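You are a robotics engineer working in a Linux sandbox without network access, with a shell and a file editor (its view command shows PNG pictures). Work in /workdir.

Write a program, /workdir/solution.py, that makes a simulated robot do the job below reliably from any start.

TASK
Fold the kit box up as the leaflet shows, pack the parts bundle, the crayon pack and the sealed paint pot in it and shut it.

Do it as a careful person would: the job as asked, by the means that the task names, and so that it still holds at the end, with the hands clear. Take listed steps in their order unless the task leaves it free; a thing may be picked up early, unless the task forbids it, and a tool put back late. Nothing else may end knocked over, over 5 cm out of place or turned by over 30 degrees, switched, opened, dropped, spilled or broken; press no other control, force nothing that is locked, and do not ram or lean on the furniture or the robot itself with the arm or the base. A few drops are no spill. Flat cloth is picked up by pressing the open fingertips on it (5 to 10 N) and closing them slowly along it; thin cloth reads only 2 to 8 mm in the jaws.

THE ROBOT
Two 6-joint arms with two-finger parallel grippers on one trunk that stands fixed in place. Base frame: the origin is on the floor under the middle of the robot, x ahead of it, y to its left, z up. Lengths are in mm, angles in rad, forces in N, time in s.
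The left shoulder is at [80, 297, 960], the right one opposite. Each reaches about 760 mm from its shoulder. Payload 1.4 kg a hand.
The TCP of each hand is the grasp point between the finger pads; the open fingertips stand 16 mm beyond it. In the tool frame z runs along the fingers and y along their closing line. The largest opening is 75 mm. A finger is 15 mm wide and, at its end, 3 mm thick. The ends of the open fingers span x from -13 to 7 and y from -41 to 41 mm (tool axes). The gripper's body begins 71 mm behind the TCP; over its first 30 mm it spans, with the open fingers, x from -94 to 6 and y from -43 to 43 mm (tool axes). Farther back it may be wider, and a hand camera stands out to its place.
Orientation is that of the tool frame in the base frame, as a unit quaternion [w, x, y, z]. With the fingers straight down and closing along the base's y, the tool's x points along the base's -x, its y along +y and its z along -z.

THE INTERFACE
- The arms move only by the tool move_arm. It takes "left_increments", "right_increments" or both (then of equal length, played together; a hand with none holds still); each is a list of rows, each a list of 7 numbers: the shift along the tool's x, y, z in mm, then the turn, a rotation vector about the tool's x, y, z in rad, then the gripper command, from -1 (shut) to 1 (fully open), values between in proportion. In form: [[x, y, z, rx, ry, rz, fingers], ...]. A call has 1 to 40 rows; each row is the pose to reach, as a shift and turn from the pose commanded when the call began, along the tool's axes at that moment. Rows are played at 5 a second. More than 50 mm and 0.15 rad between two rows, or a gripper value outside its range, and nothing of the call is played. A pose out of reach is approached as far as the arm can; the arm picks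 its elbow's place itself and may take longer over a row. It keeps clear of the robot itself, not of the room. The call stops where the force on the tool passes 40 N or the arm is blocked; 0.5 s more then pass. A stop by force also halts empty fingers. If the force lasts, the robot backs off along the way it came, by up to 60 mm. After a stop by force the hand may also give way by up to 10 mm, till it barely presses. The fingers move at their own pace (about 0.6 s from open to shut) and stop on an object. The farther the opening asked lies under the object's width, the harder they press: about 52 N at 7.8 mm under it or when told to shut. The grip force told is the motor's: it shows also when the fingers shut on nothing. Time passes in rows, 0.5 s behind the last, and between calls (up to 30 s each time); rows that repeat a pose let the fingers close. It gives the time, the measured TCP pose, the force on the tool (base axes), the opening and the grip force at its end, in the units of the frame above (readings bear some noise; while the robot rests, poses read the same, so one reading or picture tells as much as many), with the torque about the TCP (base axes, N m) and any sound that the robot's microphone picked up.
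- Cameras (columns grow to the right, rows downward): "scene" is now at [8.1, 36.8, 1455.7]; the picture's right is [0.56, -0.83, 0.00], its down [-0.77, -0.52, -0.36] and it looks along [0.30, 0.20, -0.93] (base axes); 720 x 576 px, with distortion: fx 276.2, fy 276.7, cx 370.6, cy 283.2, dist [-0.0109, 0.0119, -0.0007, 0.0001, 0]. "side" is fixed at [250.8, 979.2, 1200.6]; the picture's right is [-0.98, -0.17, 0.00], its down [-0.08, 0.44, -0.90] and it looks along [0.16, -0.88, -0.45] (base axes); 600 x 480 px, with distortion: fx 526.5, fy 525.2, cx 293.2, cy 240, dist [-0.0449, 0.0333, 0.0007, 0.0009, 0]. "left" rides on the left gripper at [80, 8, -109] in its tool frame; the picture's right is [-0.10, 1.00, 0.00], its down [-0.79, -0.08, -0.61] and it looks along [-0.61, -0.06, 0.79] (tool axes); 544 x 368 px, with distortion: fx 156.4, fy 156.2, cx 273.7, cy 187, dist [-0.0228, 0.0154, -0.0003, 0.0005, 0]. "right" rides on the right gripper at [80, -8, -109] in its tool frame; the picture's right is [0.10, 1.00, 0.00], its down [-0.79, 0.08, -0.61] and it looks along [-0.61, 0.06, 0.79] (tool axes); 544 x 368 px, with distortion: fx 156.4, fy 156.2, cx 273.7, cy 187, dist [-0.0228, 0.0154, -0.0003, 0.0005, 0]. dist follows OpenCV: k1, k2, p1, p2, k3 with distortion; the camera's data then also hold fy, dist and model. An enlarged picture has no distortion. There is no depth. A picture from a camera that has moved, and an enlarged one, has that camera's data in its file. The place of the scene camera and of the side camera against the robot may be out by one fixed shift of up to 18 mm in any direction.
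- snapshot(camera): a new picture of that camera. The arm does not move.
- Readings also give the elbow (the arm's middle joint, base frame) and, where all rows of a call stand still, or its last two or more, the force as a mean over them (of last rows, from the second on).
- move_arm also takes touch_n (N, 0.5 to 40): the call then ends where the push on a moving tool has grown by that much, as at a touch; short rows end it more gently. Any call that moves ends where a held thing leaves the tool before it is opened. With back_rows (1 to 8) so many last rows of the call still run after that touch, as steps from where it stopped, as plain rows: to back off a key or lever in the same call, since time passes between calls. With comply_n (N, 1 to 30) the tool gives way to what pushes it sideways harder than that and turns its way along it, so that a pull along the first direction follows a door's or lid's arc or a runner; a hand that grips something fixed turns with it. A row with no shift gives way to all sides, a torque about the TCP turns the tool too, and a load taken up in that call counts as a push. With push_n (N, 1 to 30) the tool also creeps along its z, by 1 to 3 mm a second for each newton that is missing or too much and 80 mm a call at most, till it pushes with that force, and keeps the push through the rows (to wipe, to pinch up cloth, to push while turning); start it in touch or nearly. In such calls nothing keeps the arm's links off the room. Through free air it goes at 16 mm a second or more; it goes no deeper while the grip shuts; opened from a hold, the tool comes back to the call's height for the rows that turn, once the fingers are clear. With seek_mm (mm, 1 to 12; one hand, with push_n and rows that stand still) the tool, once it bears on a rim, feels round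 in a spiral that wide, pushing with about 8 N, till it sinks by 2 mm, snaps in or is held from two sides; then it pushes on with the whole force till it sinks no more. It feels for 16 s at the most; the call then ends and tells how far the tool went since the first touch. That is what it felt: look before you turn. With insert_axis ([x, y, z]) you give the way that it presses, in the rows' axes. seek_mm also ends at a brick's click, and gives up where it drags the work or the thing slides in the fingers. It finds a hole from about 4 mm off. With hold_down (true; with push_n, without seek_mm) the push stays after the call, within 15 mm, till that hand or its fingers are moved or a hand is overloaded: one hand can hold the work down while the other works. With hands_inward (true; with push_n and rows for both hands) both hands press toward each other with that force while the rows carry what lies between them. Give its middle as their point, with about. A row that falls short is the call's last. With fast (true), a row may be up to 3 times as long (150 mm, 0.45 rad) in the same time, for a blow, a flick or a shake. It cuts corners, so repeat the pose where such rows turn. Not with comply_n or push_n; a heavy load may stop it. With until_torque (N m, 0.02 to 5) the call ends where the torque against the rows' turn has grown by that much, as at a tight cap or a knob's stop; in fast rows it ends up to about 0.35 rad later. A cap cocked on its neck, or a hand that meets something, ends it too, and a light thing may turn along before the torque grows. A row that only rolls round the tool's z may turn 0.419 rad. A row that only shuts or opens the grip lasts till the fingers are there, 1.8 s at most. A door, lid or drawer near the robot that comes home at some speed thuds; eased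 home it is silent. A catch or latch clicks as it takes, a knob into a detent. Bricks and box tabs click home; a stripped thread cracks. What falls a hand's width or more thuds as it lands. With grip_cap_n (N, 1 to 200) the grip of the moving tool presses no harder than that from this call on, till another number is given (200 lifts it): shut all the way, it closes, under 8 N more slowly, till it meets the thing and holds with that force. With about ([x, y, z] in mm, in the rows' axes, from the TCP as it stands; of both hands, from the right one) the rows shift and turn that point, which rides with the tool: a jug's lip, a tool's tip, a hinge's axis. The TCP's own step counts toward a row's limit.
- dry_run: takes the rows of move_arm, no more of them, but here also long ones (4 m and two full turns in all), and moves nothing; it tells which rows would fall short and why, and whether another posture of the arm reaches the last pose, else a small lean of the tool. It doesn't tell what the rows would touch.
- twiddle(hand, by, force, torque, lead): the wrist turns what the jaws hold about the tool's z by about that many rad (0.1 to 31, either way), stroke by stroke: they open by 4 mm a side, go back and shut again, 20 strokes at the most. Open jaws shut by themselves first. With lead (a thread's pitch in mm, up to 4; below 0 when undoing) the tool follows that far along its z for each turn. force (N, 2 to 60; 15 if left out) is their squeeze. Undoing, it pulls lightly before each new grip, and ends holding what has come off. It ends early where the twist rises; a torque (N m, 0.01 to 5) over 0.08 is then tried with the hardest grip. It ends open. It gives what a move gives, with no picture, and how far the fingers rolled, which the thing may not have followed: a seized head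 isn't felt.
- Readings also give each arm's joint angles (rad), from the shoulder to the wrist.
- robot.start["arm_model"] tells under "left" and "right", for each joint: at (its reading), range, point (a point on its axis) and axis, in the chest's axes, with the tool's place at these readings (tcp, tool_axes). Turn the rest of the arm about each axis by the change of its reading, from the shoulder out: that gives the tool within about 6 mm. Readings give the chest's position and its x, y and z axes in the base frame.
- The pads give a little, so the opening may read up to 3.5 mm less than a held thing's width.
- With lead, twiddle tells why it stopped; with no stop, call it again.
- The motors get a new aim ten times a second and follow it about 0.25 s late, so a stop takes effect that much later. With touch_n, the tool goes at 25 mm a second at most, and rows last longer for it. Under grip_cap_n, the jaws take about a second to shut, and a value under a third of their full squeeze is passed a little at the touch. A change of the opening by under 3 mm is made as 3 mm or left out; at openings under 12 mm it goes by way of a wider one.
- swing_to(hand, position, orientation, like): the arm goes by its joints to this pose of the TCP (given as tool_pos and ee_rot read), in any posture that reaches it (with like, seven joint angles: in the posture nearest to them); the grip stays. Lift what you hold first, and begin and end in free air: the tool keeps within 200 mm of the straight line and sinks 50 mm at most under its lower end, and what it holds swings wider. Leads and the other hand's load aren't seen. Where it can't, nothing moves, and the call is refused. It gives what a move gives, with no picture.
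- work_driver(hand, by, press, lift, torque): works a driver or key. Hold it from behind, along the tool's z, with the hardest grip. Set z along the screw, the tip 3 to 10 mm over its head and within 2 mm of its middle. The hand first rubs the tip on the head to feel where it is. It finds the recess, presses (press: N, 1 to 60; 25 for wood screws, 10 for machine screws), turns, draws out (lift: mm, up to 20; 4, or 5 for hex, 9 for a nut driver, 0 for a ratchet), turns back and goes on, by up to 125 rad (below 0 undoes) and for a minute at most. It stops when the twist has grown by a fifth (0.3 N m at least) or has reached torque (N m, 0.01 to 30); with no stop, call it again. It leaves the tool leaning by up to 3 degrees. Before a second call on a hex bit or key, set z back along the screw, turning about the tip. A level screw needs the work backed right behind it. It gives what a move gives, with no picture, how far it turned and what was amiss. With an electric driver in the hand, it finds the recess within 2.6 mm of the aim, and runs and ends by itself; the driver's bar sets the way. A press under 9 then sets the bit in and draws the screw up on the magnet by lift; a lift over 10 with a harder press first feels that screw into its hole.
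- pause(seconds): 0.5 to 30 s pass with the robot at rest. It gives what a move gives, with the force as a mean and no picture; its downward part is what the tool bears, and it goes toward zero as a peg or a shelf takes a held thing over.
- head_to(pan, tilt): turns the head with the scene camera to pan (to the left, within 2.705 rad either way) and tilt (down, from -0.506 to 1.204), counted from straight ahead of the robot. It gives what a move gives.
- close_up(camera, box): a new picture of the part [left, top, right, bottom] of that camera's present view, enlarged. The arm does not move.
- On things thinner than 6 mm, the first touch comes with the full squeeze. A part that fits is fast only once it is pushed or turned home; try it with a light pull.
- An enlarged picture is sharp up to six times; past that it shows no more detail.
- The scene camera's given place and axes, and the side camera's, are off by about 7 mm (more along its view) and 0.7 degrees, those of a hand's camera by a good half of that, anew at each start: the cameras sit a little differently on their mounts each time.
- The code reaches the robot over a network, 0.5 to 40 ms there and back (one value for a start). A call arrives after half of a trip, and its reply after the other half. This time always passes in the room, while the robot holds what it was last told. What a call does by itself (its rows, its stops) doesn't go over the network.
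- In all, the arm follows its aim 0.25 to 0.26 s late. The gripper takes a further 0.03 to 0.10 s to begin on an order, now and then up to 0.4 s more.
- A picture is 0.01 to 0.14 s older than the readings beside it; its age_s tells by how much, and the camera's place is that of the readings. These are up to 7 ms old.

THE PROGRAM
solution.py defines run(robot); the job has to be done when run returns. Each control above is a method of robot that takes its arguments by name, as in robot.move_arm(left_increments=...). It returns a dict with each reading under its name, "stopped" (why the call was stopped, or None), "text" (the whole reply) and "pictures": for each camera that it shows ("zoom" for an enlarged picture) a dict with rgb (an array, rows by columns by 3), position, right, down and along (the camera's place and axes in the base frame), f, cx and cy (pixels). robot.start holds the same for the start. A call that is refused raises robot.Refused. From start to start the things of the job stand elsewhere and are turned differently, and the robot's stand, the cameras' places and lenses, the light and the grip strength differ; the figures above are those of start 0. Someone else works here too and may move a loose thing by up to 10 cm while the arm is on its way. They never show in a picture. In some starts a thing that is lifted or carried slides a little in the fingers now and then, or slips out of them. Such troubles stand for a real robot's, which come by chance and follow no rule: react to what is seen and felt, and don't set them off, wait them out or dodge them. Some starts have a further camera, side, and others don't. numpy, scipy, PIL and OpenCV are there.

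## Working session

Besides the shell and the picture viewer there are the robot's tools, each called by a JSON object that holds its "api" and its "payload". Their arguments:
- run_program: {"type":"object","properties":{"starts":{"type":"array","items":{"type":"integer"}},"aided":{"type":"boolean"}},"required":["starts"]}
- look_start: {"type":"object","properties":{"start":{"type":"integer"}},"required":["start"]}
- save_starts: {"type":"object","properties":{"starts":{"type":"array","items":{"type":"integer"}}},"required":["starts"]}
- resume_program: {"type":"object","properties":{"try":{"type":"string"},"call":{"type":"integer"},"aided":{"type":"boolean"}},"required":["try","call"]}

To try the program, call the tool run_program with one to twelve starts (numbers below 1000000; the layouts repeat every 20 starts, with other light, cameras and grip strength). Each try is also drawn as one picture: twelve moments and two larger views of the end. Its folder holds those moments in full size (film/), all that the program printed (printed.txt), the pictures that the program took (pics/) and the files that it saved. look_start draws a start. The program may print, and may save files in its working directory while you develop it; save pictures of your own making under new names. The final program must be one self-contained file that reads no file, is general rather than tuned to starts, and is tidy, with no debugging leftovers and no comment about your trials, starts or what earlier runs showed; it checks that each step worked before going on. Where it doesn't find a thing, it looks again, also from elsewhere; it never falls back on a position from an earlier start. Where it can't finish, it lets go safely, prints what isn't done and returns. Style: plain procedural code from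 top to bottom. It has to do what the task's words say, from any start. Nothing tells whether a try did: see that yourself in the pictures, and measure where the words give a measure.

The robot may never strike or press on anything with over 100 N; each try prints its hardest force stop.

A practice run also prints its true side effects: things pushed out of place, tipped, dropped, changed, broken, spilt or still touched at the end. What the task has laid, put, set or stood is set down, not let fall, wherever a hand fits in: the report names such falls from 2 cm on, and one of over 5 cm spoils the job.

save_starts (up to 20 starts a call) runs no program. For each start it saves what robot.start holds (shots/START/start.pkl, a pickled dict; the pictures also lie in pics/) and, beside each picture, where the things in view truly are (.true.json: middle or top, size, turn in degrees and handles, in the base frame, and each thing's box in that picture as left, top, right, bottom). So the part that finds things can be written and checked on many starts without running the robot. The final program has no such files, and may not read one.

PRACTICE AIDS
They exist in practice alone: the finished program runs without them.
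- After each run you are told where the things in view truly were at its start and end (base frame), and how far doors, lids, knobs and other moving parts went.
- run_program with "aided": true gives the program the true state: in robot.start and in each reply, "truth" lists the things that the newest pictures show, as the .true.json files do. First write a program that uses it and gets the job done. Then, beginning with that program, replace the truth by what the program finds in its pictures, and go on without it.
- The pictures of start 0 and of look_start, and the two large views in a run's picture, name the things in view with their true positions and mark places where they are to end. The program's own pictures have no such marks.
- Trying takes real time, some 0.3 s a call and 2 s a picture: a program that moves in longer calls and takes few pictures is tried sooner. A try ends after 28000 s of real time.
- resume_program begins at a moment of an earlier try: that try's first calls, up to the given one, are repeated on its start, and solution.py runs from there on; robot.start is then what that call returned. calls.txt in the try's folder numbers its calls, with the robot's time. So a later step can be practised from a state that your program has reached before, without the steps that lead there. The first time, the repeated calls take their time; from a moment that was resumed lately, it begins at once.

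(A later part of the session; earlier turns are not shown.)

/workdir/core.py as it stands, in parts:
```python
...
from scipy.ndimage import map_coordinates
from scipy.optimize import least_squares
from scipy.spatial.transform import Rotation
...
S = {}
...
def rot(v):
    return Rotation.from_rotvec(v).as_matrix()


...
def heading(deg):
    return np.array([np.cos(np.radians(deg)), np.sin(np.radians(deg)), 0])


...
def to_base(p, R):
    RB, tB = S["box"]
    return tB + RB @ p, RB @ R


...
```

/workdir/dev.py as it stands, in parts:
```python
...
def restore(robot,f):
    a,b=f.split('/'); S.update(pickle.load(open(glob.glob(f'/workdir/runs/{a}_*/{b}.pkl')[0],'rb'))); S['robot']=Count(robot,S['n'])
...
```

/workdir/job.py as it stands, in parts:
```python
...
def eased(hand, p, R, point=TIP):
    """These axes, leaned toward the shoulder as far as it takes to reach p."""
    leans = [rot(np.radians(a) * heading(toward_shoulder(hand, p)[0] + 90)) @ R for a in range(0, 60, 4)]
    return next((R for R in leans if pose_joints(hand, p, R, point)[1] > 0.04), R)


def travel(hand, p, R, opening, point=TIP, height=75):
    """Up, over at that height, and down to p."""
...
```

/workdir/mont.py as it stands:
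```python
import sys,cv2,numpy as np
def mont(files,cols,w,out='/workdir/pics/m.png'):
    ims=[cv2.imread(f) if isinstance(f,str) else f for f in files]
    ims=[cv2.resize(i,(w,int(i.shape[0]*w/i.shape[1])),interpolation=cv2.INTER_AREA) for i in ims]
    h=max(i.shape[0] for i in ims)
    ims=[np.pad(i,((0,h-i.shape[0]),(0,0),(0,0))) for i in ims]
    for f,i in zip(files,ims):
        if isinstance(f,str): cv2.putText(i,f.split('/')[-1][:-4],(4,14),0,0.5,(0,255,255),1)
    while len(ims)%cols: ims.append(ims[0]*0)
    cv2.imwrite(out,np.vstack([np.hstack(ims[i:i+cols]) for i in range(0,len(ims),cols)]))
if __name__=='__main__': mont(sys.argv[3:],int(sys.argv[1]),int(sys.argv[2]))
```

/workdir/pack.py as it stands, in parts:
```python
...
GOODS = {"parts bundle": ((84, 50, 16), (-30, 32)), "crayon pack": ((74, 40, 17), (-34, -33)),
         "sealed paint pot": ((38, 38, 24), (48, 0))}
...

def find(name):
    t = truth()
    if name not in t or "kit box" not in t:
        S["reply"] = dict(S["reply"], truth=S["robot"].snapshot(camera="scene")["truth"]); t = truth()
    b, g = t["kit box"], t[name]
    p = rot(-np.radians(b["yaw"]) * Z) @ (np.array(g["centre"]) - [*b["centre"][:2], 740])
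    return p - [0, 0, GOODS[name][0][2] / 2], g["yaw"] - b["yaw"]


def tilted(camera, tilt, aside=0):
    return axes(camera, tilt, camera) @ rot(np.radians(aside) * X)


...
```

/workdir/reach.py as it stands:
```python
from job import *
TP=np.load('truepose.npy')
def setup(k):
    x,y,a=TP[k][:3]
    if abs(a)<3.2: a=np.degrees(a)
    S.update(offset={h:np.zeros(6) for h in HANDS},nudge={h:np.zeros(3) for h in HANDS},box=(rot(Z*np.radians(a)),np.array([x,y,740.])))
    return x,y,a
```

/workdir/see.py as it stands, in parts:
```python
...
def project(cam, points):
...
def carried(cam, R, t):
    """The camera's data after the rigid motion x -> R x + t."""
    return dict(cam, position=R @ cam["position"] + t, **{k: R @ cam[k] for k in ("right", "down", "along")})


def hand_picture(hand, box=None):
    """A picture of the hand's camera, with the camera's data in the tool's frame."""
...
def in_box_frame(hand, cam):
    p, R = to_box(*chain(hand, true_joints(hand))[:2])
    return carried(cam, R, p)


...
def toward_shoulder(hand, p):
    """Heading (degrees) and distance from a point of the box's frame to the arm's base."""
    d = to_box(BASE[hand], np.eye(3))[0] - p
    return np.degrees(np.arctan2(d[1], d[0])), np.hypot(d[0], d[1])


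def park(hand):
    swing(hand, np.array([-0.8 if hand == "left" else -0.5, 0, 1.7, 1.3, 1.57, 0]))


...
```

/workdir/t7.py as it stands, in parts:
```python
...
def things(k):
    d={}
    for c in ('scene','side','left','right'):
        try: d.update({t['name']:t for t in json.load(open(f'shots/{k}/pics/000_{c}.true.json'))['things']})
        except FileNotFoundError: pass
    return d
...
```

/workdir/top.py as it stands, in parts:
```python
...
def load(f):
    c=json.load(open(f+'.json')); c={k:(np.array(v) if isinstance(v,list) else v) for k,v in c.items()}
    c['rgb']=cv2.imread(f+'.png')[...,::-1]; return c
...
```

{"api": "resume_program", "payload": {"try": "075_start18", "call": 269, "aided": true}}

```text
start 18: the program crashed; ended at 540 s after 57 calls; force stops 0; side effects: none; picture: runs/076_start18/film.png
truly, at the start (base frame, mm): kit box middle [376.0, 122.0, 741.0], turned 35.0 degrees; parts bundle middle [658.0, -39.0, 755.0], turned -37.0 degrees; kit box inside top [375.0, 123.0, 743.0], turned 35.0 degrees; crayon pack middle [610.0, -103.0, 755.0], turned -37.0 degrees; sealed paint pot middle [563.0, -168.0, 759.0], turned -37.0 degrees; kit box left side middle [284.0, 57.0, 741.0], turned to 0.0 degrees (shut 90.0, open 0.0); kit box left front ear middle [342.0, -25.0, 741.0], turned to 0.0 degrees (shut 90.0, open 0.0); kit box back wall middle [319.0, 204.0, 741.0], turned to -0.0 degrees (shut 90.0, open 0.0); kit box left back ear middle [227.0, 139.0, 741.0], turned to 0.0 degrees (shut 90.0, open 0.0); kit box front wall middle [434.0, 40.0, 741.0], turned to -0.0 degrees (shut 90.0, open 0.0); kit box wall top middle [446.0, 22.0, 741.0], turned to 0.0 degrees (shut 90.0, open 0.0); kit box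 right side middle [468.0, 187.0, 741.0], turned to 0.0 degrees (shut 90.0, open 0.0); kit box inner wall middle [459.0, 4.0, 741.0], turned to 0.0 degrees (shut 90.0, open 0.0); kit box lid middle [264.0, 282.0, 741.0], turned to 0.0 degrees (shut 90.0, open 0.0); kit box right back ear middle [411.0, 268.0, 741.0], turned to 0.0 degrees (shut 90.0, open 0.0); kit box left lid wing middle [178.0, 225.0, 741.0], turned to 0.0 degrees (shut 90.0, open 0.0)
truly, at the end (base frame, mm): kit box middle [449.0, 63.0, 741.0], turned 34.0 degrees; parts bundle middle [640.0, -69.0, 755.0], turned -33.0 degrees; kit box inside top [448.0, 65.0, 743.0], turned 34.0 degrees; crayon pack middle [615.0, -107.0, 755.0], turned -33.0 degrees; sealed paint pot middle [588.0, -155.0, 759.0], turned -36.0 degrees; goods board middle [610.0, -103.0, 743.0], turned -36.0 degrees; kit box front wall middle [495.0, -4.0, 760.0], turned to 89.2 degrees (shut 90.0, open 0.0); kit box wall top middle [493.0, -2.0, 779.0], turned to 81.0 degrees (shut 90.0, open 0.0); kit box inner wall middle [491.0, 2.0, 761.0], turned to 97.7 degrees (shut 90.0, open 0.0); kit box right side middle [526.0, 116.0, 760.0], turned to 90.5 degrees (shut 90.0, open 0.0); kit box left front ear middle [434.0, -42.0, 760.0], turned to 89.4 degrees (shut 90.0, open 0.0); kit box right back ear middle [465.0, 168.0, 760.0], turned to 94.1 degrees (shut 90.0, open 0.0); kit box lid flap middle [331.0, 235.0, 883.0], turned to 89.7 degrees (shut 90.0, open 0.0); kit box left side middle [371.0, 10.0, 760.0], turned to 88.4 degrees (shut 90.0, open 0.0); kit box back wall middle [394.0, 143.0, 753.0], turned to 37.5 degrees (shut 90.0, open 0.0); kit box left back ear middle [345.0, 85.0, 760.0], turned to 94.2 degrees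 (shut 90.0, open 0.0)
truly, parts that move: kit box left side turns from 90 (shut) to 0 (open) degrees: 0 at the start, 0 to 88.5 on the way, 88.4 at the end; kit box left front ear turns from 90 (shut) to 0 (open) degrees: 0 at the start, 0 to 89.4 on the way, 89.4 at the end; kit box back wall turns from 90 (shut) to 0 (open) degrees: -0 at the start, -0 to 37.5 on the way, 37.5 at the end; kit box left back ear turns from 90 (shut) to 0 (open) degrees: 0 at the start, 0 to 94.3 on the way, 94.2 at the end; kit box front wall turns from 90 (shut) to 0 (open) degrees: -0 at the start, -0 to 89.2 on the way, 89.2 at the end; kit box wall top turns from 90 (shut) to 0 (open) degrees: 0 at the start, 0 to 81 on the way, 81 at the end; kit box right side turns from 90 (shut) to 0 (open) degrees: 0 at the start, 0 to 90.5 on the way, 90.5 at the end; kit box inner wall turns from 90 (shut) to 0 (open) degrees: 0 at the start, 0 to 97.8 on the way, 97.7 at the end
.5   34.2] lean [-1. 26.] F [0. 0. 6.] w0.0 g40 
over r [46.7  0.4 65.1] lean [-25.  -0.] F [-14.  -2.  -1.] w0.0 g40 
set r [47.9 -0.1  9.9] lean [-25.   0.] F [2. 1. 2.] w0.0 g41 
off r [51.1 -1.3 73.5] lean [-26.   0.] F [ 9.  1. -1.] w46.4 g0 
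   now (array([  -7. , -260.7,    7. ]), -70.0)
crayon pack [  41.2 -230.4    6.5] -70.0 (110.0, 30, -5)
at r [  44.9 -231.5   29.7] lean [-15.  26.] F [-9.  3.  5.] w59.7 g0 
grip r [  46.4 -232.7   27.9] lean [-16.  27.] F [-4.  1.  2.] w0.0 g44 
over r [-33.2 -32.3  66.5] lean [-30.  -5.] F [ 9.  0. -0.] w0.0 g44 
set r [-37.7 -32.5  10.1] lean [-29.  -5.] F [-2.  0.  1.] w0.0 g44 
off r [-33.2 -31.4  69.9] lean [-30.  -5.] F [ 0.  0. -3.] w48.6 g0 LID=8 box 449,63,741 34 t0
   now (array([  68.1, -220.9,    6.5]), -72.0)
parts bundle [ 116.2 -201.4    7. ] -70.0 None
rake -160.0 40 -5 1
behind r [ 162.6 -184.6   15.4] lean [-39.  -8.] F [-5.  1. -0.] w0.0 g44 
raked r [  85.1 -215.7   22.8] lean [-40.  -8.] F [ 7. -2. -3.] w0.0 g44 
parts bundle [ 100.4 -208.8    7. ] -69.0 None
rake -159.0 35 -5 1
behind r [ 147.9 -194.6   19.1] lean [-36.  -7.] F [-1.  2.  1.] w0.0 g44 
raked r [  69.2 -223.8   22.3] lean [-36.  -7.] F [11. -3. -2.] w0.0 g44 
parts bundle [  84.5 -216.2    7. ] -67.0 None
rake -157.0 30 -5 1
behind r [ 126.5 -199.3   14.1] lean [-30.  -7.] F [ 5. -0.  0.] w0.0 g44 
Traceback (most recent call last):
  File "solution.py", line 7, in run
    pack(name)
    ~~~~^^^^^^
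  File "/workdir/pack.py", line 60, in pack
    rake(name, p, yaw)
    ~~~~^^^^^^^^^^^^^^
  File "/workdir/pack.py", line 48, in rake
    move(hand, ahead + 3 * Z + (by + 12) * heading(way), R, pace=10); say(hand, "raked")
    ~~~~^^^^^^^^^^^^^^^^^^^^^^^^^^^^^^^^^^^^^^^^^^^^^^^^^^^^^^^^^^^^
  File "/workdir/core.py", line 225, in move
    return follow(hand, step(p, R, opening, point, push, pace, wait), **options)
  File "/workdir/core.py", line 221, in follow
    return send({hand: motor_rows(hand, path_goals(hand, legs))}, **options)
                                        ~~~~~~~~~~^^^^^^^^^^^^
  File "/workdir/core.py", line 203, in path_goals
    raise Stuck(f"the {hand} hand can't reach {leg['p'].round()} {q1.round(2)}")
core.Stuck: the right hand can't reach [  46. -233.   14.] [ 0.3  1.   1.4  0.3  1.3 -2.2]
```

```bash
cd /workdir; cat > solution.py <<'EOF'
import sys; sys.path.insert(0,'/workdir')
from pack import *
def run(robot):
    restore(robot,'075/done')
    park('left')
    out={}
    sc=S['robot'].snapshot(camera='scene')['pictures']['scene']
    u,v=project(sc,np.array([610,-103,760.])); S['robot'].close_up(camera='scene',box=[int(u-75),int(v-60),int(u+75),int(v+60)])
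    for name in ("sealed paint pot","crayon pack","parts bundle"):
        p,yaw=find(name); back=toward_shoulder('right',p)[0]
        q=p+[0,0,45]-10*heading(back)
        R=eased('right',q,tilted(back,10))
        travel('right',q,R,75,height=80); say('right',name)
        out[name]=(in_box_frame('right',hand_picture('right')),in_box_frame('right',hand_picture('right',[152,60,392,222])),find(name))
    pickle.dump(out,open('goods.pkl','wb'))
EOF
```

```text
(no output)
```

{"api": "resume_program", "payload": {"try": "075_start18", "call": 269, "aided": true}}

```text
start 18: the program ran to its end; ended at 479 s after 20 calls; force stops 0; side effects: none; picture: runs/077_start18/film.png
truly, at the start (base frame, mm): kit box middle [376.0, 122.0, 741.0], turned 35.0 degrees; parts bundle middle [658.0, -39.0, 755.0], turned -37.0 degrees; kit box inside top [375.0, 123.0, 743.0], turned 35.0 degrees; crayon pack middle [610.0, -103.0, 755.0], turned -37.0 degrees; sealed paint pot middle [563.0, -168.0, 759.0], turned -37.0 degrees; kit box left side middle [284.0, 57.0, 741.0], turned to 0.0 degrees (shut 90.0, open 0.0); kit box left front ear middle [342.0, -25.0, 741.0], turned to 0.0 degrees (shut 90.0, open 0.0); kit box back wall middle [319.0, 204.0, 741.0], turned to -0.0 degrees (shut 90.0, open 0.0); kit box left back ear middle [227.0, 139.0, 741.0], turned to 0.0 degrees (shut 90.0, open 0.0); kit box front wall middle [434.0, 40.0, 741.0], turned to -0.0 degrees (shut 90.0, open 0.0); kit box wall top middle [446.0, 22.0, 741.0], turned to 0.0 degrees (shut 90.0, open 0.0); kit box right side middle [468.0, 187.0, 741.0], turned to 0.0 degrees (shut 90.0, open 0.0); kit box inner wall middle [459.0, 4.0, 741.0], turned to 0.0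 degrees (shut 90.0, open 0.0); kit box lid middle [264.0, 282.0, 741.0], turned to 0.0 degrees (shut 90.0, open 0.0); kit box right back ear middle [411.0, 268.0, 741.0], turned to 0.0 degrees (shut 90.0, open 0.0); kit box left lid wing middle [178.0, 225.0, 741.0], turned to 0.0 degrees (shut 90.0, open 0.0)
truly, at the end (base frame, mm): kit box middle [447.0, 65.0, 741.0], turned 34.0 degrees; parts bundle middle [658.0, -39.0, 755.0], turned -37.0 degrees; kit box inside top [446.0, 67.0, 743.0], turned 34.0 degrees; crayon pack middle [610.0, -103.0, 755.0], turned -37.0 degrees; sealed paint pot middle [563.0, -168.0, 759.0], turned -37.0 degrees; goods board middle [610.0, -103.0, 743.0], turned -37.0 degrees; kit box wall top middle [491.0, 0.0, 779.0], turned to 81.0 degrees (shut 90.0, open 0.0); kit box front wall middle [492.0, -2.0, 760.0], turned to 89.2 degrees (shut 90.0, open 0.0); kit box inner wall middle [489.0, 3.0, 761.0], turned to 97.7 degrees (shut 90.0, open 0.0); kit box right side middle [524.0, 118.0, 760.0], turned to 90.5 degrees (shut 90.0, open 0.0); kit box left front ear middle [431.0, -40.0, 760.0], turned to 89.4 degrees (shut 90.0, open 0.0); kit box lid flap middle [330.0, 239.0, 882.0], turned to 89.7 degrees (shut 90.0, open 0.0); kit box right back ear middle [464.0, 170.0, 760.0], turned to 94.1 degrees (shut 90.0, open 0.0); kit box left side middle [368.0, 12.0, 760.0], turned to 88.4 degrees (shut 90.0, open 0.0); kit box back wall middle [393.0, 145.0, 753.0], turned to 37.4 degrees (shut 90.0, open 0.0); kit box right lid wing middle [434.0, 247.0, 830.0], turned to 84.5 degrees (shut 90.0, open 0.0)
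truly, parts that move: kit box left side turns from 90 (shut) to 0 (open) degrees: 0 at the start, 0 to 88.4 on the way, 88.4 at the end; kit box left front ear turns from 90 (shut) to 0 (open) degrees: 0 at the start, 0 to 89.4 on the way, 89.4 at the end; kit box back wall turns from 90 (shut) to 0 (open) degrees: -0 at the start, -0 to 37.4 on the way, 37.4 at the end; kit box left back ear turns from 90 (shut) to 0 (open) degrees: 0 at the start, 0 to 94.2 on the way, 94.2 at the end; kit box front wall turns from 90 (shut) to 0 (open) degrees: -0 at the start, -0 to 89.2 on the way, 89.2 at the end; kit box wall top turns from 90 (shut) to 0 (open) degrees: 0 at the start, 0 to 81 on the way, 81 at the end; kit box right side turns from 90 (shut) to 0 (open) degrees: 0 at the start, 0 to 90.5 on the way, 90.5 at the end; kit box inner wall turns from 90 (shut) to 0 (open) degrees: 0 at the start, 0 to 97.7 on the way, 97.7 at the end
sealed paint pot r [ -22.6 -259.6   54.1] lean [-14.   5.] F [-11.   3.  -1.] w74.9 g0 FL=90 box 447,65,741 34 t0
crayon pack r [  52.  -230.4   53.5] lean [-29.   7.] F [ 0. -0.  2.] w74.9 g0 
parts bundle r [ 128.1 -204.5   55.4] lean [-45.   7.] F [1. 0. 2.] w74.9 g0
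```

```bash
cd /workdir; ls runs/077_start18/pics | grep png | tail -9; python3 - <<'EOF'
from pack import *
o=pickle.load(open('runs/077_start18/goods.pkl','rb')); fs=[]
for k,(name,(c,z,(p,yaw))) in enumerate(o.items()):
    im=z['rgb'][...,::-1].copy(); s=GOODS[name][0]
    pts=np.array([p+heading(yaw)*s[0]/2*i+heading(yaw+90)*s[1]/2*j+s[2]*Z for i,j in ((1,1),(1,-1),(-1,-1),(-1,1))])
    cv2.polylines(im,[project(z,pts).astype(np.int32)],True,(0,0,255),1); cv2.imwrite(f'pics/g{k}.png',im); print(im.shape,z['f'])
EOF
python3 mont.py 2 800 pics/g0.png pics/g1.png pics/g2.png $(ls runs/077_start18/pics/*zoom.png | tail -4 | head -1)
```

```text
319_zoom.png
321_scene.png
322_zoom.png
326_right.png
327_zoom.png
332_right.png
333_zoom.png
338_right.png
339_zoom.png
(371, 544, 3) 351.5
(371, 544, 3) 351.5
(371, 544, 3) 351.5
```

View /workdir/pics/m.png

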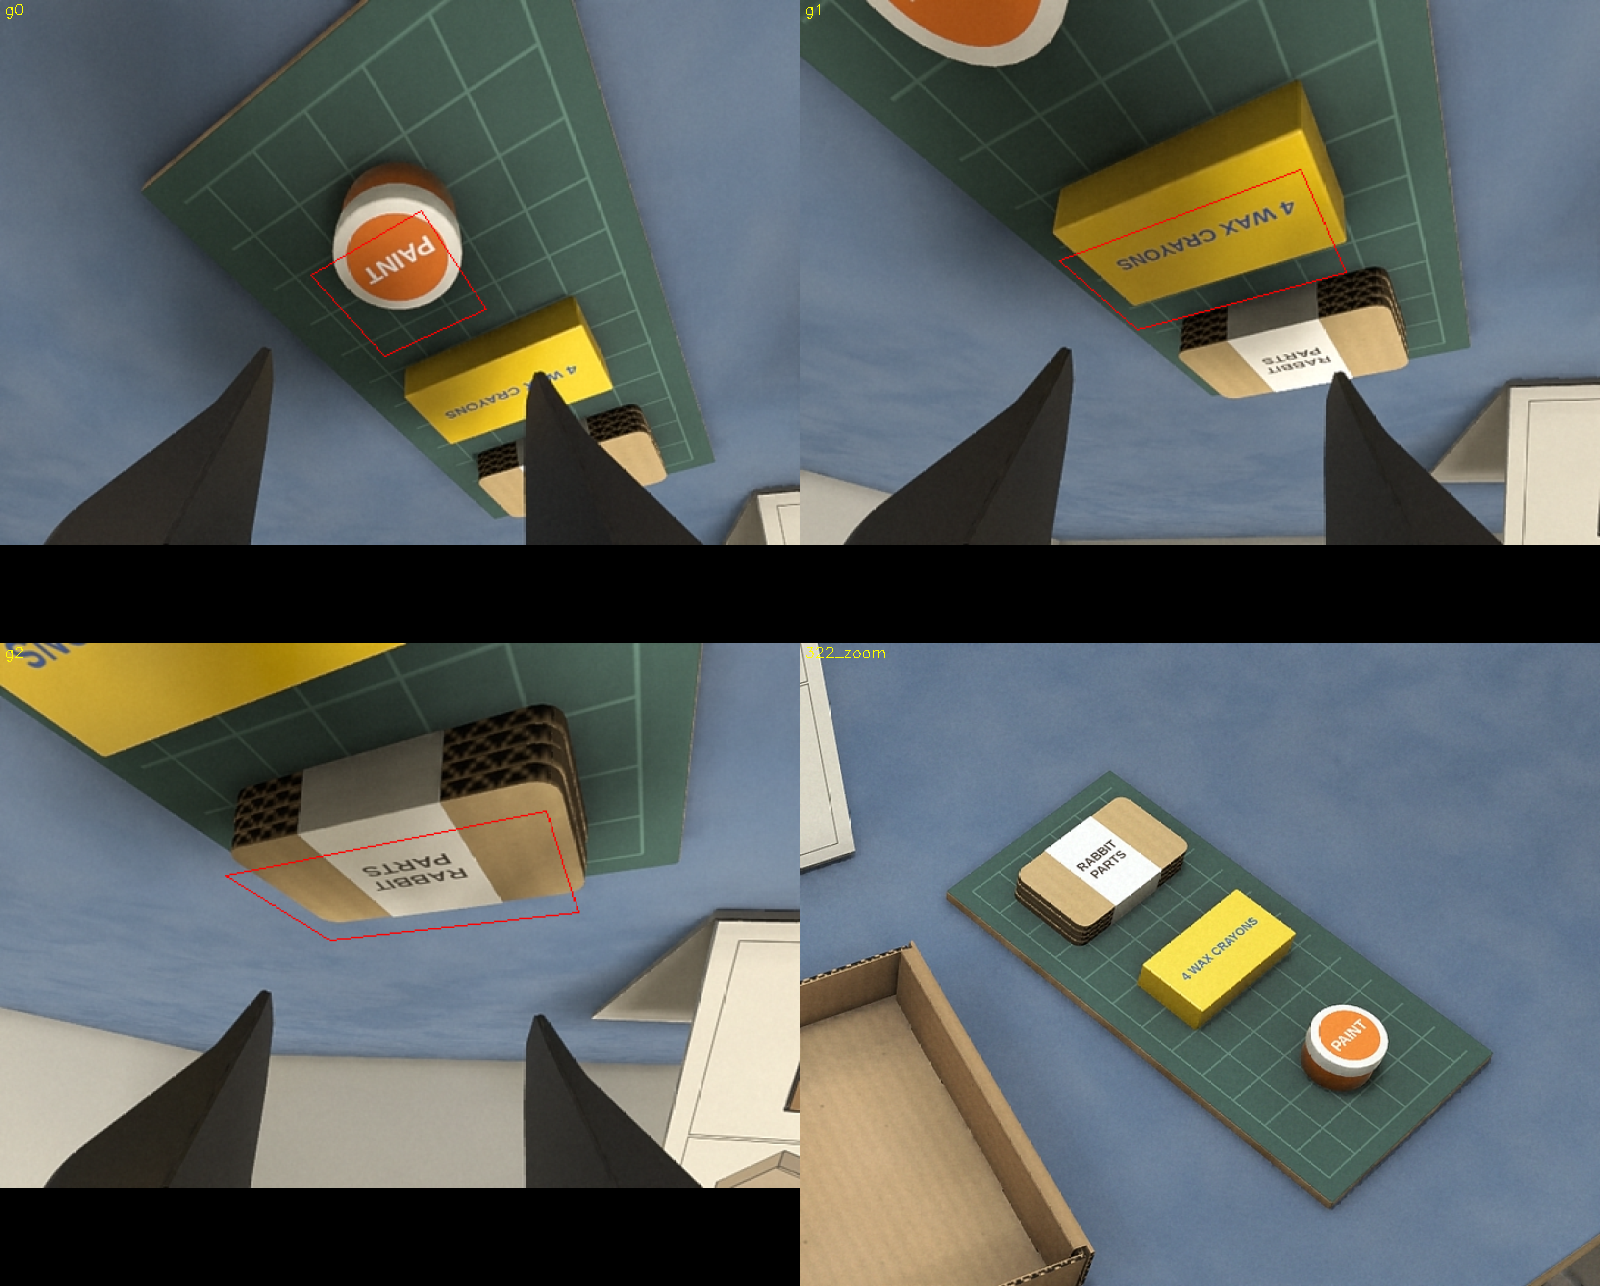

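```bash
cd /workdir; cat > t9.py <<'EOF'
from t7 import *
# colour statistics of the things over the starts
def smp(cam,p):
    u,v=project(cam,np.array(p,float)); 
    if not(2<u<cam['rgb'].shape[1]-3 and 2<v<cam['rgb'].shape[0]-3): return None
    return cam['rgb'][int(round(v)),int(round(u))].astype(float)
for c in ('scene','right','left'):
  rows=[]
  for k in range(20):
    x,y,a=setup(k); st=pickle.load(open(f'shots/{k}/start.pkl','rb')); cam=st['pictures'][c]
    l=np.log(cam['rgb'].astype(np.float32)+8); w,g=l[...,0]-l[...,1],l[...,1]-l[...,2]
    blue=(g<-.1)&(w<-.05)&(l[...,2]>4.3)
    card=np.median([smp(cam,to_base(np.array([u,v,3.]),np.eye(3))[0]) for u in (-110,-60,60,110) for v in (-60,0,60)],axis=0); lc=np.log(card+8)
    rows.append([np.median(w[blue]),np.median(g[blue]),np.median(l[...,1][blue]),lc[0]-lc[1],lc[1]-lc[2],lc[1]])
  rows=np.array(rows); np.set_printoptions(precision=2); print(c,rows.min(0),rows.max(0))
o=pickle.load(open('runs/077_start18/goods.pkl','rb'))
z=o['crayon pack'][1]; l=np.log(z['rgb'].astype(np.float32)+8)
for n,(u,v) in dict(ytop=(1230-800,245),yside=(1150-800,185),orange=(1000-800,20),rim=(1000-800,58),tan=(1370-800,340),band=(1260-800,345),bandside=(1270-800,305),corr=(1350-800,290),green=(1100-800,120),blue=(900-800,250),finger=(1000-800,480)).items():
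    p=l[int(v*.68)-2:int(v*.68)+3,int(u*.68)-2:int(u*.68)+3].reshape(-1,3).mean(0); print(n,np.array([p[0]-p[1],p[1]-p[2],p[1]]))
EOF
python3 t9.py
```

```text
scene [-0.19 -0.18  4.84  0.13  0.25  4.88] [-0.1  -0.11  5.08  0.21  0.36  5.26]Traceback (most recent call last):
  File "/workdir/t9.py", line 13, in <module>
    card=np.median([smp(cam,to_base(np.array([u,v,3.]),np.eye(3))[0]) for u in (-110,-60,60,110) for v in (-60,0,60)],axis=0); lc=np.log(card+8)
    return _ureduce(a, func=_median, keepdims=keepdims, axis=axis, out=out,
                    overwrite_input=overwrite_input)
    a = np.asanyarray(a)
ValueError: setting an array element with a sequence. The requested array has an inhomogeneous shape after 1 dimensions. The detected shape was (12,) + inhomogeneous part.
```

```bash
cd /workdir; sed -i 's/: return None/: return np.full(3,np.nan)/; s/card=np.median/card=np.nanmedian/; s/rows.min(0),rows.max(0)/np.nanmin(rows,0),np.nanmax(rows,0)/' t9.py; python3 t9.py 2>&1 | tail -15
```

```text
  card=np.nanmedian([smp(cam,to_base(np.array([u,v,3.]),np.eye(3))[0]) for u in (-110,-60,60,110) for v in (-60,0,60)],axis=0); lc=np.log(card+8)
scene [-0.19 -0.18  4.84  0.13  0.25  4.88] [-0.1  -0.11  5.08  0.21  0.36  5.26]
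right [-0.25 -0.2   4.49  0.07  0.04  4.67] [-0.11 -0.12  5.08  0.19  0.32  5.34]
left [-0.2  -0.2   4.71  0.11  0.23  4.89] [-0.1  -0.1   5.08  0.2   0.36  5.23]
ytop [0.2  1.45 5.03]
yside [0.23 1.34 4.31]
orange [0.67 1.   4.46]
rim [0.05 0.12 5.12]
tan [0.16 0.35 5.24]
band [0.04 0.1  5.33]
bandside [0.05 0.14 4.19]
corr [0.22 0.38 3.35]
green [-0.18  0.18  3.86]
blue [-0.13 -0.13  4.78]
finger [0.07 0.11 3.75]
```

```bash
cd /workdir; python3 - <<'EOF'
s=open('pack.py').read()
s=s.replace('''def find(name):''','''def colours(rgb):
    """Which pixels have each of the colours on the table."""
    r, g, b = np.log(cv2.GaussianBlur(rgb.astype(np.float32), (0, 0), 0.8) + 8).transpose(2, 0, 1)
    white = (r - g > -0.06) & (r - b > -0.08) & (r - b < 0.3) & (g > 4.15)
    return {"table": (r - b < -0.12) & (g - b < 0), "white": white, "orange": r - g > 0.42,
            "yellow": (g - b > 0.7) & (r - g < 0.42), "card": (r - g > 0.05) & (r - g < 0.42) & (r - b >= 0.3) & (g - b < 0.7)}


def top_view(cam, centre, half, height, scale=1):
    """The picture as seen from straight above on the plane at that height: rows along u, columns along v."""
    u, v = np.meshgrid(*[c + np.arange(-half, half, scale) for c in centre[:2]], indexing="ij")
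    at = project(cam, np.stack([u, v, np.full(u.shape, height)], axis=-1)).astype(np.float32)
    return cv2.remap(cam["rgb"], at[..., 0], at[..., 1], cv2.INTER_LINEAR)


def locate(cam, name, near, within, close=False):
    """The place and heading of one of the goods in a picture, or None. From close by its height is measured, too."""
    length, wide, high = GOODS[name][0]
    half, level = within + 70, near[2] + high
    seen, corner = colours(top_view(cam, near, half, level)), near[:2] - half
    turns = np.radians(np.arange(5, 360, 10))
    around = np.column_stack([np.cos(turns), np.sin(turns)])
    block = lambda l, w, r: np.sign(around) * [l / 2 - r, w / 2 - r] + r * around
    key, parts = {"parts bundle": ("white", [(block(length, wide, 6), seen["card"] | seen["white"]), (block(33, wide, 0), seen["white"])]),
                  "crayon pack": ("yellow", [(block(length, wide, 0), seen["yellow"])]),
                  "sealed paint pot": ("orange", [(block(length, wide, 19), seen["orange"] | seen["white"])])}[name]

    def masks(x):
        for outline, colour in parts:
            flat = outline @ rot(np.radians(x[2]) * Z)[:2, :2].T + x[:2] - cam["position"][:2]
            below = cam["position"][2] - near[2] - close * np.clip(x[3], -14, 14)
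            points = np.concatenate([flat * (cam["position"][2] - level) / (below - z) for z in (0, high)]) + cam["position"][:2] - corner
            hull = cv2.convexHull((points[:, ::-1] * 16).astype(np.int32))
            yield cv2.fillConvexPoly(np.zeros(colour.shape, np.uint8), hull, 255, cv2.LINE_AA, 4) / np.float32(255), colour

    cost = lambda x: sum(mask.sum() - 2 * mask[colour].sum() for mask, colour in masks(x))
    count, _, stats, middles = cv2.connectedComponentsWithStats(seen[key].astype(np.uint8))
    best, found = 0.6, None
    for k in range(1, count):
        if 200 < stats[k, 4] < 9000 and np.abs(middles[k] - half).max() < within + 20:
            x = min((np.array([*(middles[k, ::-1] + corner), yaw, 0]) for yaw in range(0, 180, 15)), key=cost)
            for size in (6, 3):
                x = minimize(cost, x, method="Nelder-Mead",
                             options=dict(initial_simplex=np.vstack([x, x + size * np.eye(4)]), xatol=0.3, fatol=5)).x
            mask, colour = list(masks(x))[-1]
            match = mask[colour].sum() / (mask.sum() + (cv2.dilate(mask, np.ones((15, 15))) - mask)[colour].sum())
            if match > best:
                best, found = match, (np.array([x[0], x[1], near[2] + close * np.clip(x[3], -14, 14)]), x[2])
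    S["match"] = best
    return found


def find(name):''')
open('pack.py','w').write(s)
s=open('core.py').read().replace("import least_squares","import least_squares, minimize"); open('core.py','w').write(s)
EOF
cat > t9.py <<'EOF'
from t7 import *
from pack import *
import time
o=pickle.load(open('runs/077_start18/goods.pkl','rb'))
for name,(c,z,(p,yaw)) in o.items():
    for cam in (c,z):
        t=time.time(); r=locate(cam,name,p*[1,1,0]+7*Z,60,True); print(name,r and (r[0]-p,round((r[1]-yaw+90)%180-90,1)),'%.2f %.2fs'%(S['match'],time.time()-t))
for k in range(20):
    setup(k); d=things(k); st=pickle.load(open(f'shots/{k}/start.pkl','rb')); s=''; t=time.time()
    cam=carried(st['pictures']['scene'],np.eye(3),-740*Z)
    for name in GOODS:
        r=locate(cam,name,np.array([580,-50,7.]),230)
        s+=' | '+(f"{(r[0]-d[name]['centre'])[:2].round()} {(r[1]-d[name]['yaw']+90)%180-90:.0f} {S['match']:.2f}" if r else '-')
    print(k,s,'%.1fs'%(time.time()-t))
EOF
python3 t9.py
```

```text
sealed paint pot (array([-5.2, -0.4, -8.8]), np.float64(79.1)) 0.68 0.03s
sealed paint pot (array([ -1.5,  -1.3, -13.9]), np.float64(-89.8)) 0.71 0.02s
crayon pack (array([-2.4, -1.5, -8.9]), np.float64(-0.4)) 0.93 0.03s
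crayon pack (array([-2.4, -1.5, -9. ]), np.float64(-0.2)) 0.92 0.03s
parts bundle (array([-0.7, -0.6, -5.6]), np.float64(0.0)) 0.85 0.04s
parts bundle (array([-2.1,  0. , -5.1]), np.float64(0.2)) 0.87 0.04s
0  | [12.  8.] 1 0.79 | [9. 5.] -1 0.94 | - 0.9s
1  | - | [14. -6.] 6 0.73 | - 0.6s
2  | [24. -4.] 0 0.85 | [20. -4.] 0 0.84 | - 0.9s
3  | [9. 1.] 1 0.87 | - | - 1.7s
4  | [-230. -182.] -41 0.69 | [18.  0.] 1 0.92 | - 1.3s
5  | [ 396. -133.] 76 0.60 | [ 8. 21.] 2 0.70 | - 1.2s
6  | [ 12. -13.] -3 0.88 | [  8. -10.] 4 0.77 | - 0.9s
7  | [ 26. -11.] -1 0.89 | [17. -9.] 5 0.75 | - 0.6s
8  | - | - | - 0.2s
9  | [11.  2.] -2 0.80 | [ 5. -1.] -0 0.66 | - 0.6s
10  | [24. 15.] -1 0.87 | [16. 15.] 5 0.81 | - 0.8s
11  | - | [28. -1.] -6 0.82 | - 0.8s
12  | - | [20.  4.] 1 0.89 | - 1.0s
13  | [22.  4.] 2 0.87 | [18.  4.] -2 0.86 | - 0.6s
14  | [ 30. -19.] 1 0.69 | [ 31. -14.] -2 0.88 | - 1.2s
15  | [-2.  2.] -0 0.89 | [-6.  1.] -8 0.83 | - 1.3s
16  | [-285. -196.] -45 0.63 | [ 1. -6.] -0 0.94 | - 1.0s
17  | [-242.  233.] 31 0.78 | [2. 8.] 6 0.79 | - 1.7s
18  | [-141.  135.] -63 0.74 | - | - 1.5s
19  | - | - | - 0.7s
```

```bash
cd /workdir; python3 - <<'EOF'
s=open('pack.py').read()
s=s.replace('''    def masks(x):''','''    parts = [(outline, cv2.morphologyEx(colour.astype(np.uint8), cv2.MORPH_CLOSE, np.ones((5, 5))) > 0) for outline, colour in parts]

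    def masks(x):''')
s=s.replace('''            mask, colour = list(masks(x))[-1]
            match = mask[colour].sum() / (mask.sum() + (cv2.dilate(mask, np.ones((15, 15))) - mask)[colour].sum())
''','''            match = min(mask[colour].sum() / (mask.sum() + (cv2.dilate(mask, np.ones((15, 15))) - mask)[colour].sum())
                        for mask, colour in list(masks(x))[-1 if inside(x) else 0:])
''')
s=s.replace('''def locate(''','''def inside(p):
    return abs(p[0]) < 90 and abs(p[1]) < 78


def locate(''')
open('pack.py','w').write(s)
EOF
python3 t9.py | cut -c1-100; python3 - <<'EOF'
from pack import *
o=pickle.load(open('runs/077_start18/goods.pkl','rb')); ims=[]
for name,(c,z,(p,yaw)) in o.items():
    v=top_view(z,p,70,7+GOODS[name][0][2]); C=colours(v); m=np.zeros_like(v)
    for k,col in dict(table=(0,0,255),white=(255,255,255),orange=(255,100,0),yellow=(255,255,0),card=(160,120,60)).items(): m[C[k]]=col
    ims.append(np.vstack([v,m]))
cv2.imwrite('pics/m.png',cv2.resize(np.hstack(ims)[...,::-1],None,fx=2.5,fy=2.5,interpolation=0))
EOF
```

```text
sealed paint pot (array([-5.3, -0.4, -8.6]), np.float64(80.2)) 0.92 0.03s
sealed paint pot (array([ -2.1,  -1.1, -13.1]), np.float64(-89.5)) 0.90 0.02s
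crayon pack (array([-2.4, -1.5, -8.9]), np.float64(-0.4)) 0.96 0.02s
crayon pack (array([-2.4, -1.5, -9. ]), np.float64(-0.2)) 0.97 0.02s
parts bundle (array([-1.2, -0.4, -5.4]), np.float64(0.2)) 0.84 0.04s
parts bundle (array([-2.4,  0. , -5. ]), np.float64(0.1)) 0.87 0.04s
0  | [13.  7.] 4 0.79 | [9. 5.] -1 0.94 | - 0.7s
1  | - | [13. -5.] -5 0.76 | - 0.5s
2  | [24. -4.] 0 0.85 | [19. -3.] 1 0.85 | - 0.9s
3  | [9. 1.] 0 0.87 | - | - 1.4s
4  | [264. -14.] 79 0.66 | [18.  0.] 1 0.93 | - 1.1s
5  | [ -47. -166.] 84 0.60 | [ 8. 21.] 2 0.70 | - 1.2s
6  | [ 12. -13.] -1 0.87 | [  8. -10.] 4 0.78 | - 0.8s
7  | [ 26. -11.] -0 0.89 | [17. -9.] 5 0.83 | - 0.6s
8  | - | - | - 0.2s
9  | [11.  2.] -1 0.80 | [ 4. -0.] -0 0.67 | - 0.6s
10  | [24. 15.] 0 0.86 | [16. 15.] 5 0.81 | - 0.8s
11  | - | [29. -2.] -4 0.85 | - 0.8s
12  | - | [21.  3.] 1 0.91 | - 0.9s
13  | [22.  4.] 0 0.87 | [19.  3.] -0 0.88 | - 0.6s
14  | [ 30. -19.] 1 0.69 | [ 31. -14.] -2 0.89 | - 1.1s
15  | [-2.  1.] -1 0.87 | [-5.  0.] -6 0.83 | - 1.2s
16  | - | [ 1. -6.] -0 0.94 | - 0.9s
17  | [-247.  233.] 33 0.70 | [2. 8.] 5 0.80 | - 1.6s
18  | [ 60. 176.] 57 0.66 | - | - 1.5s
19  | - | - | - 0.6s
```

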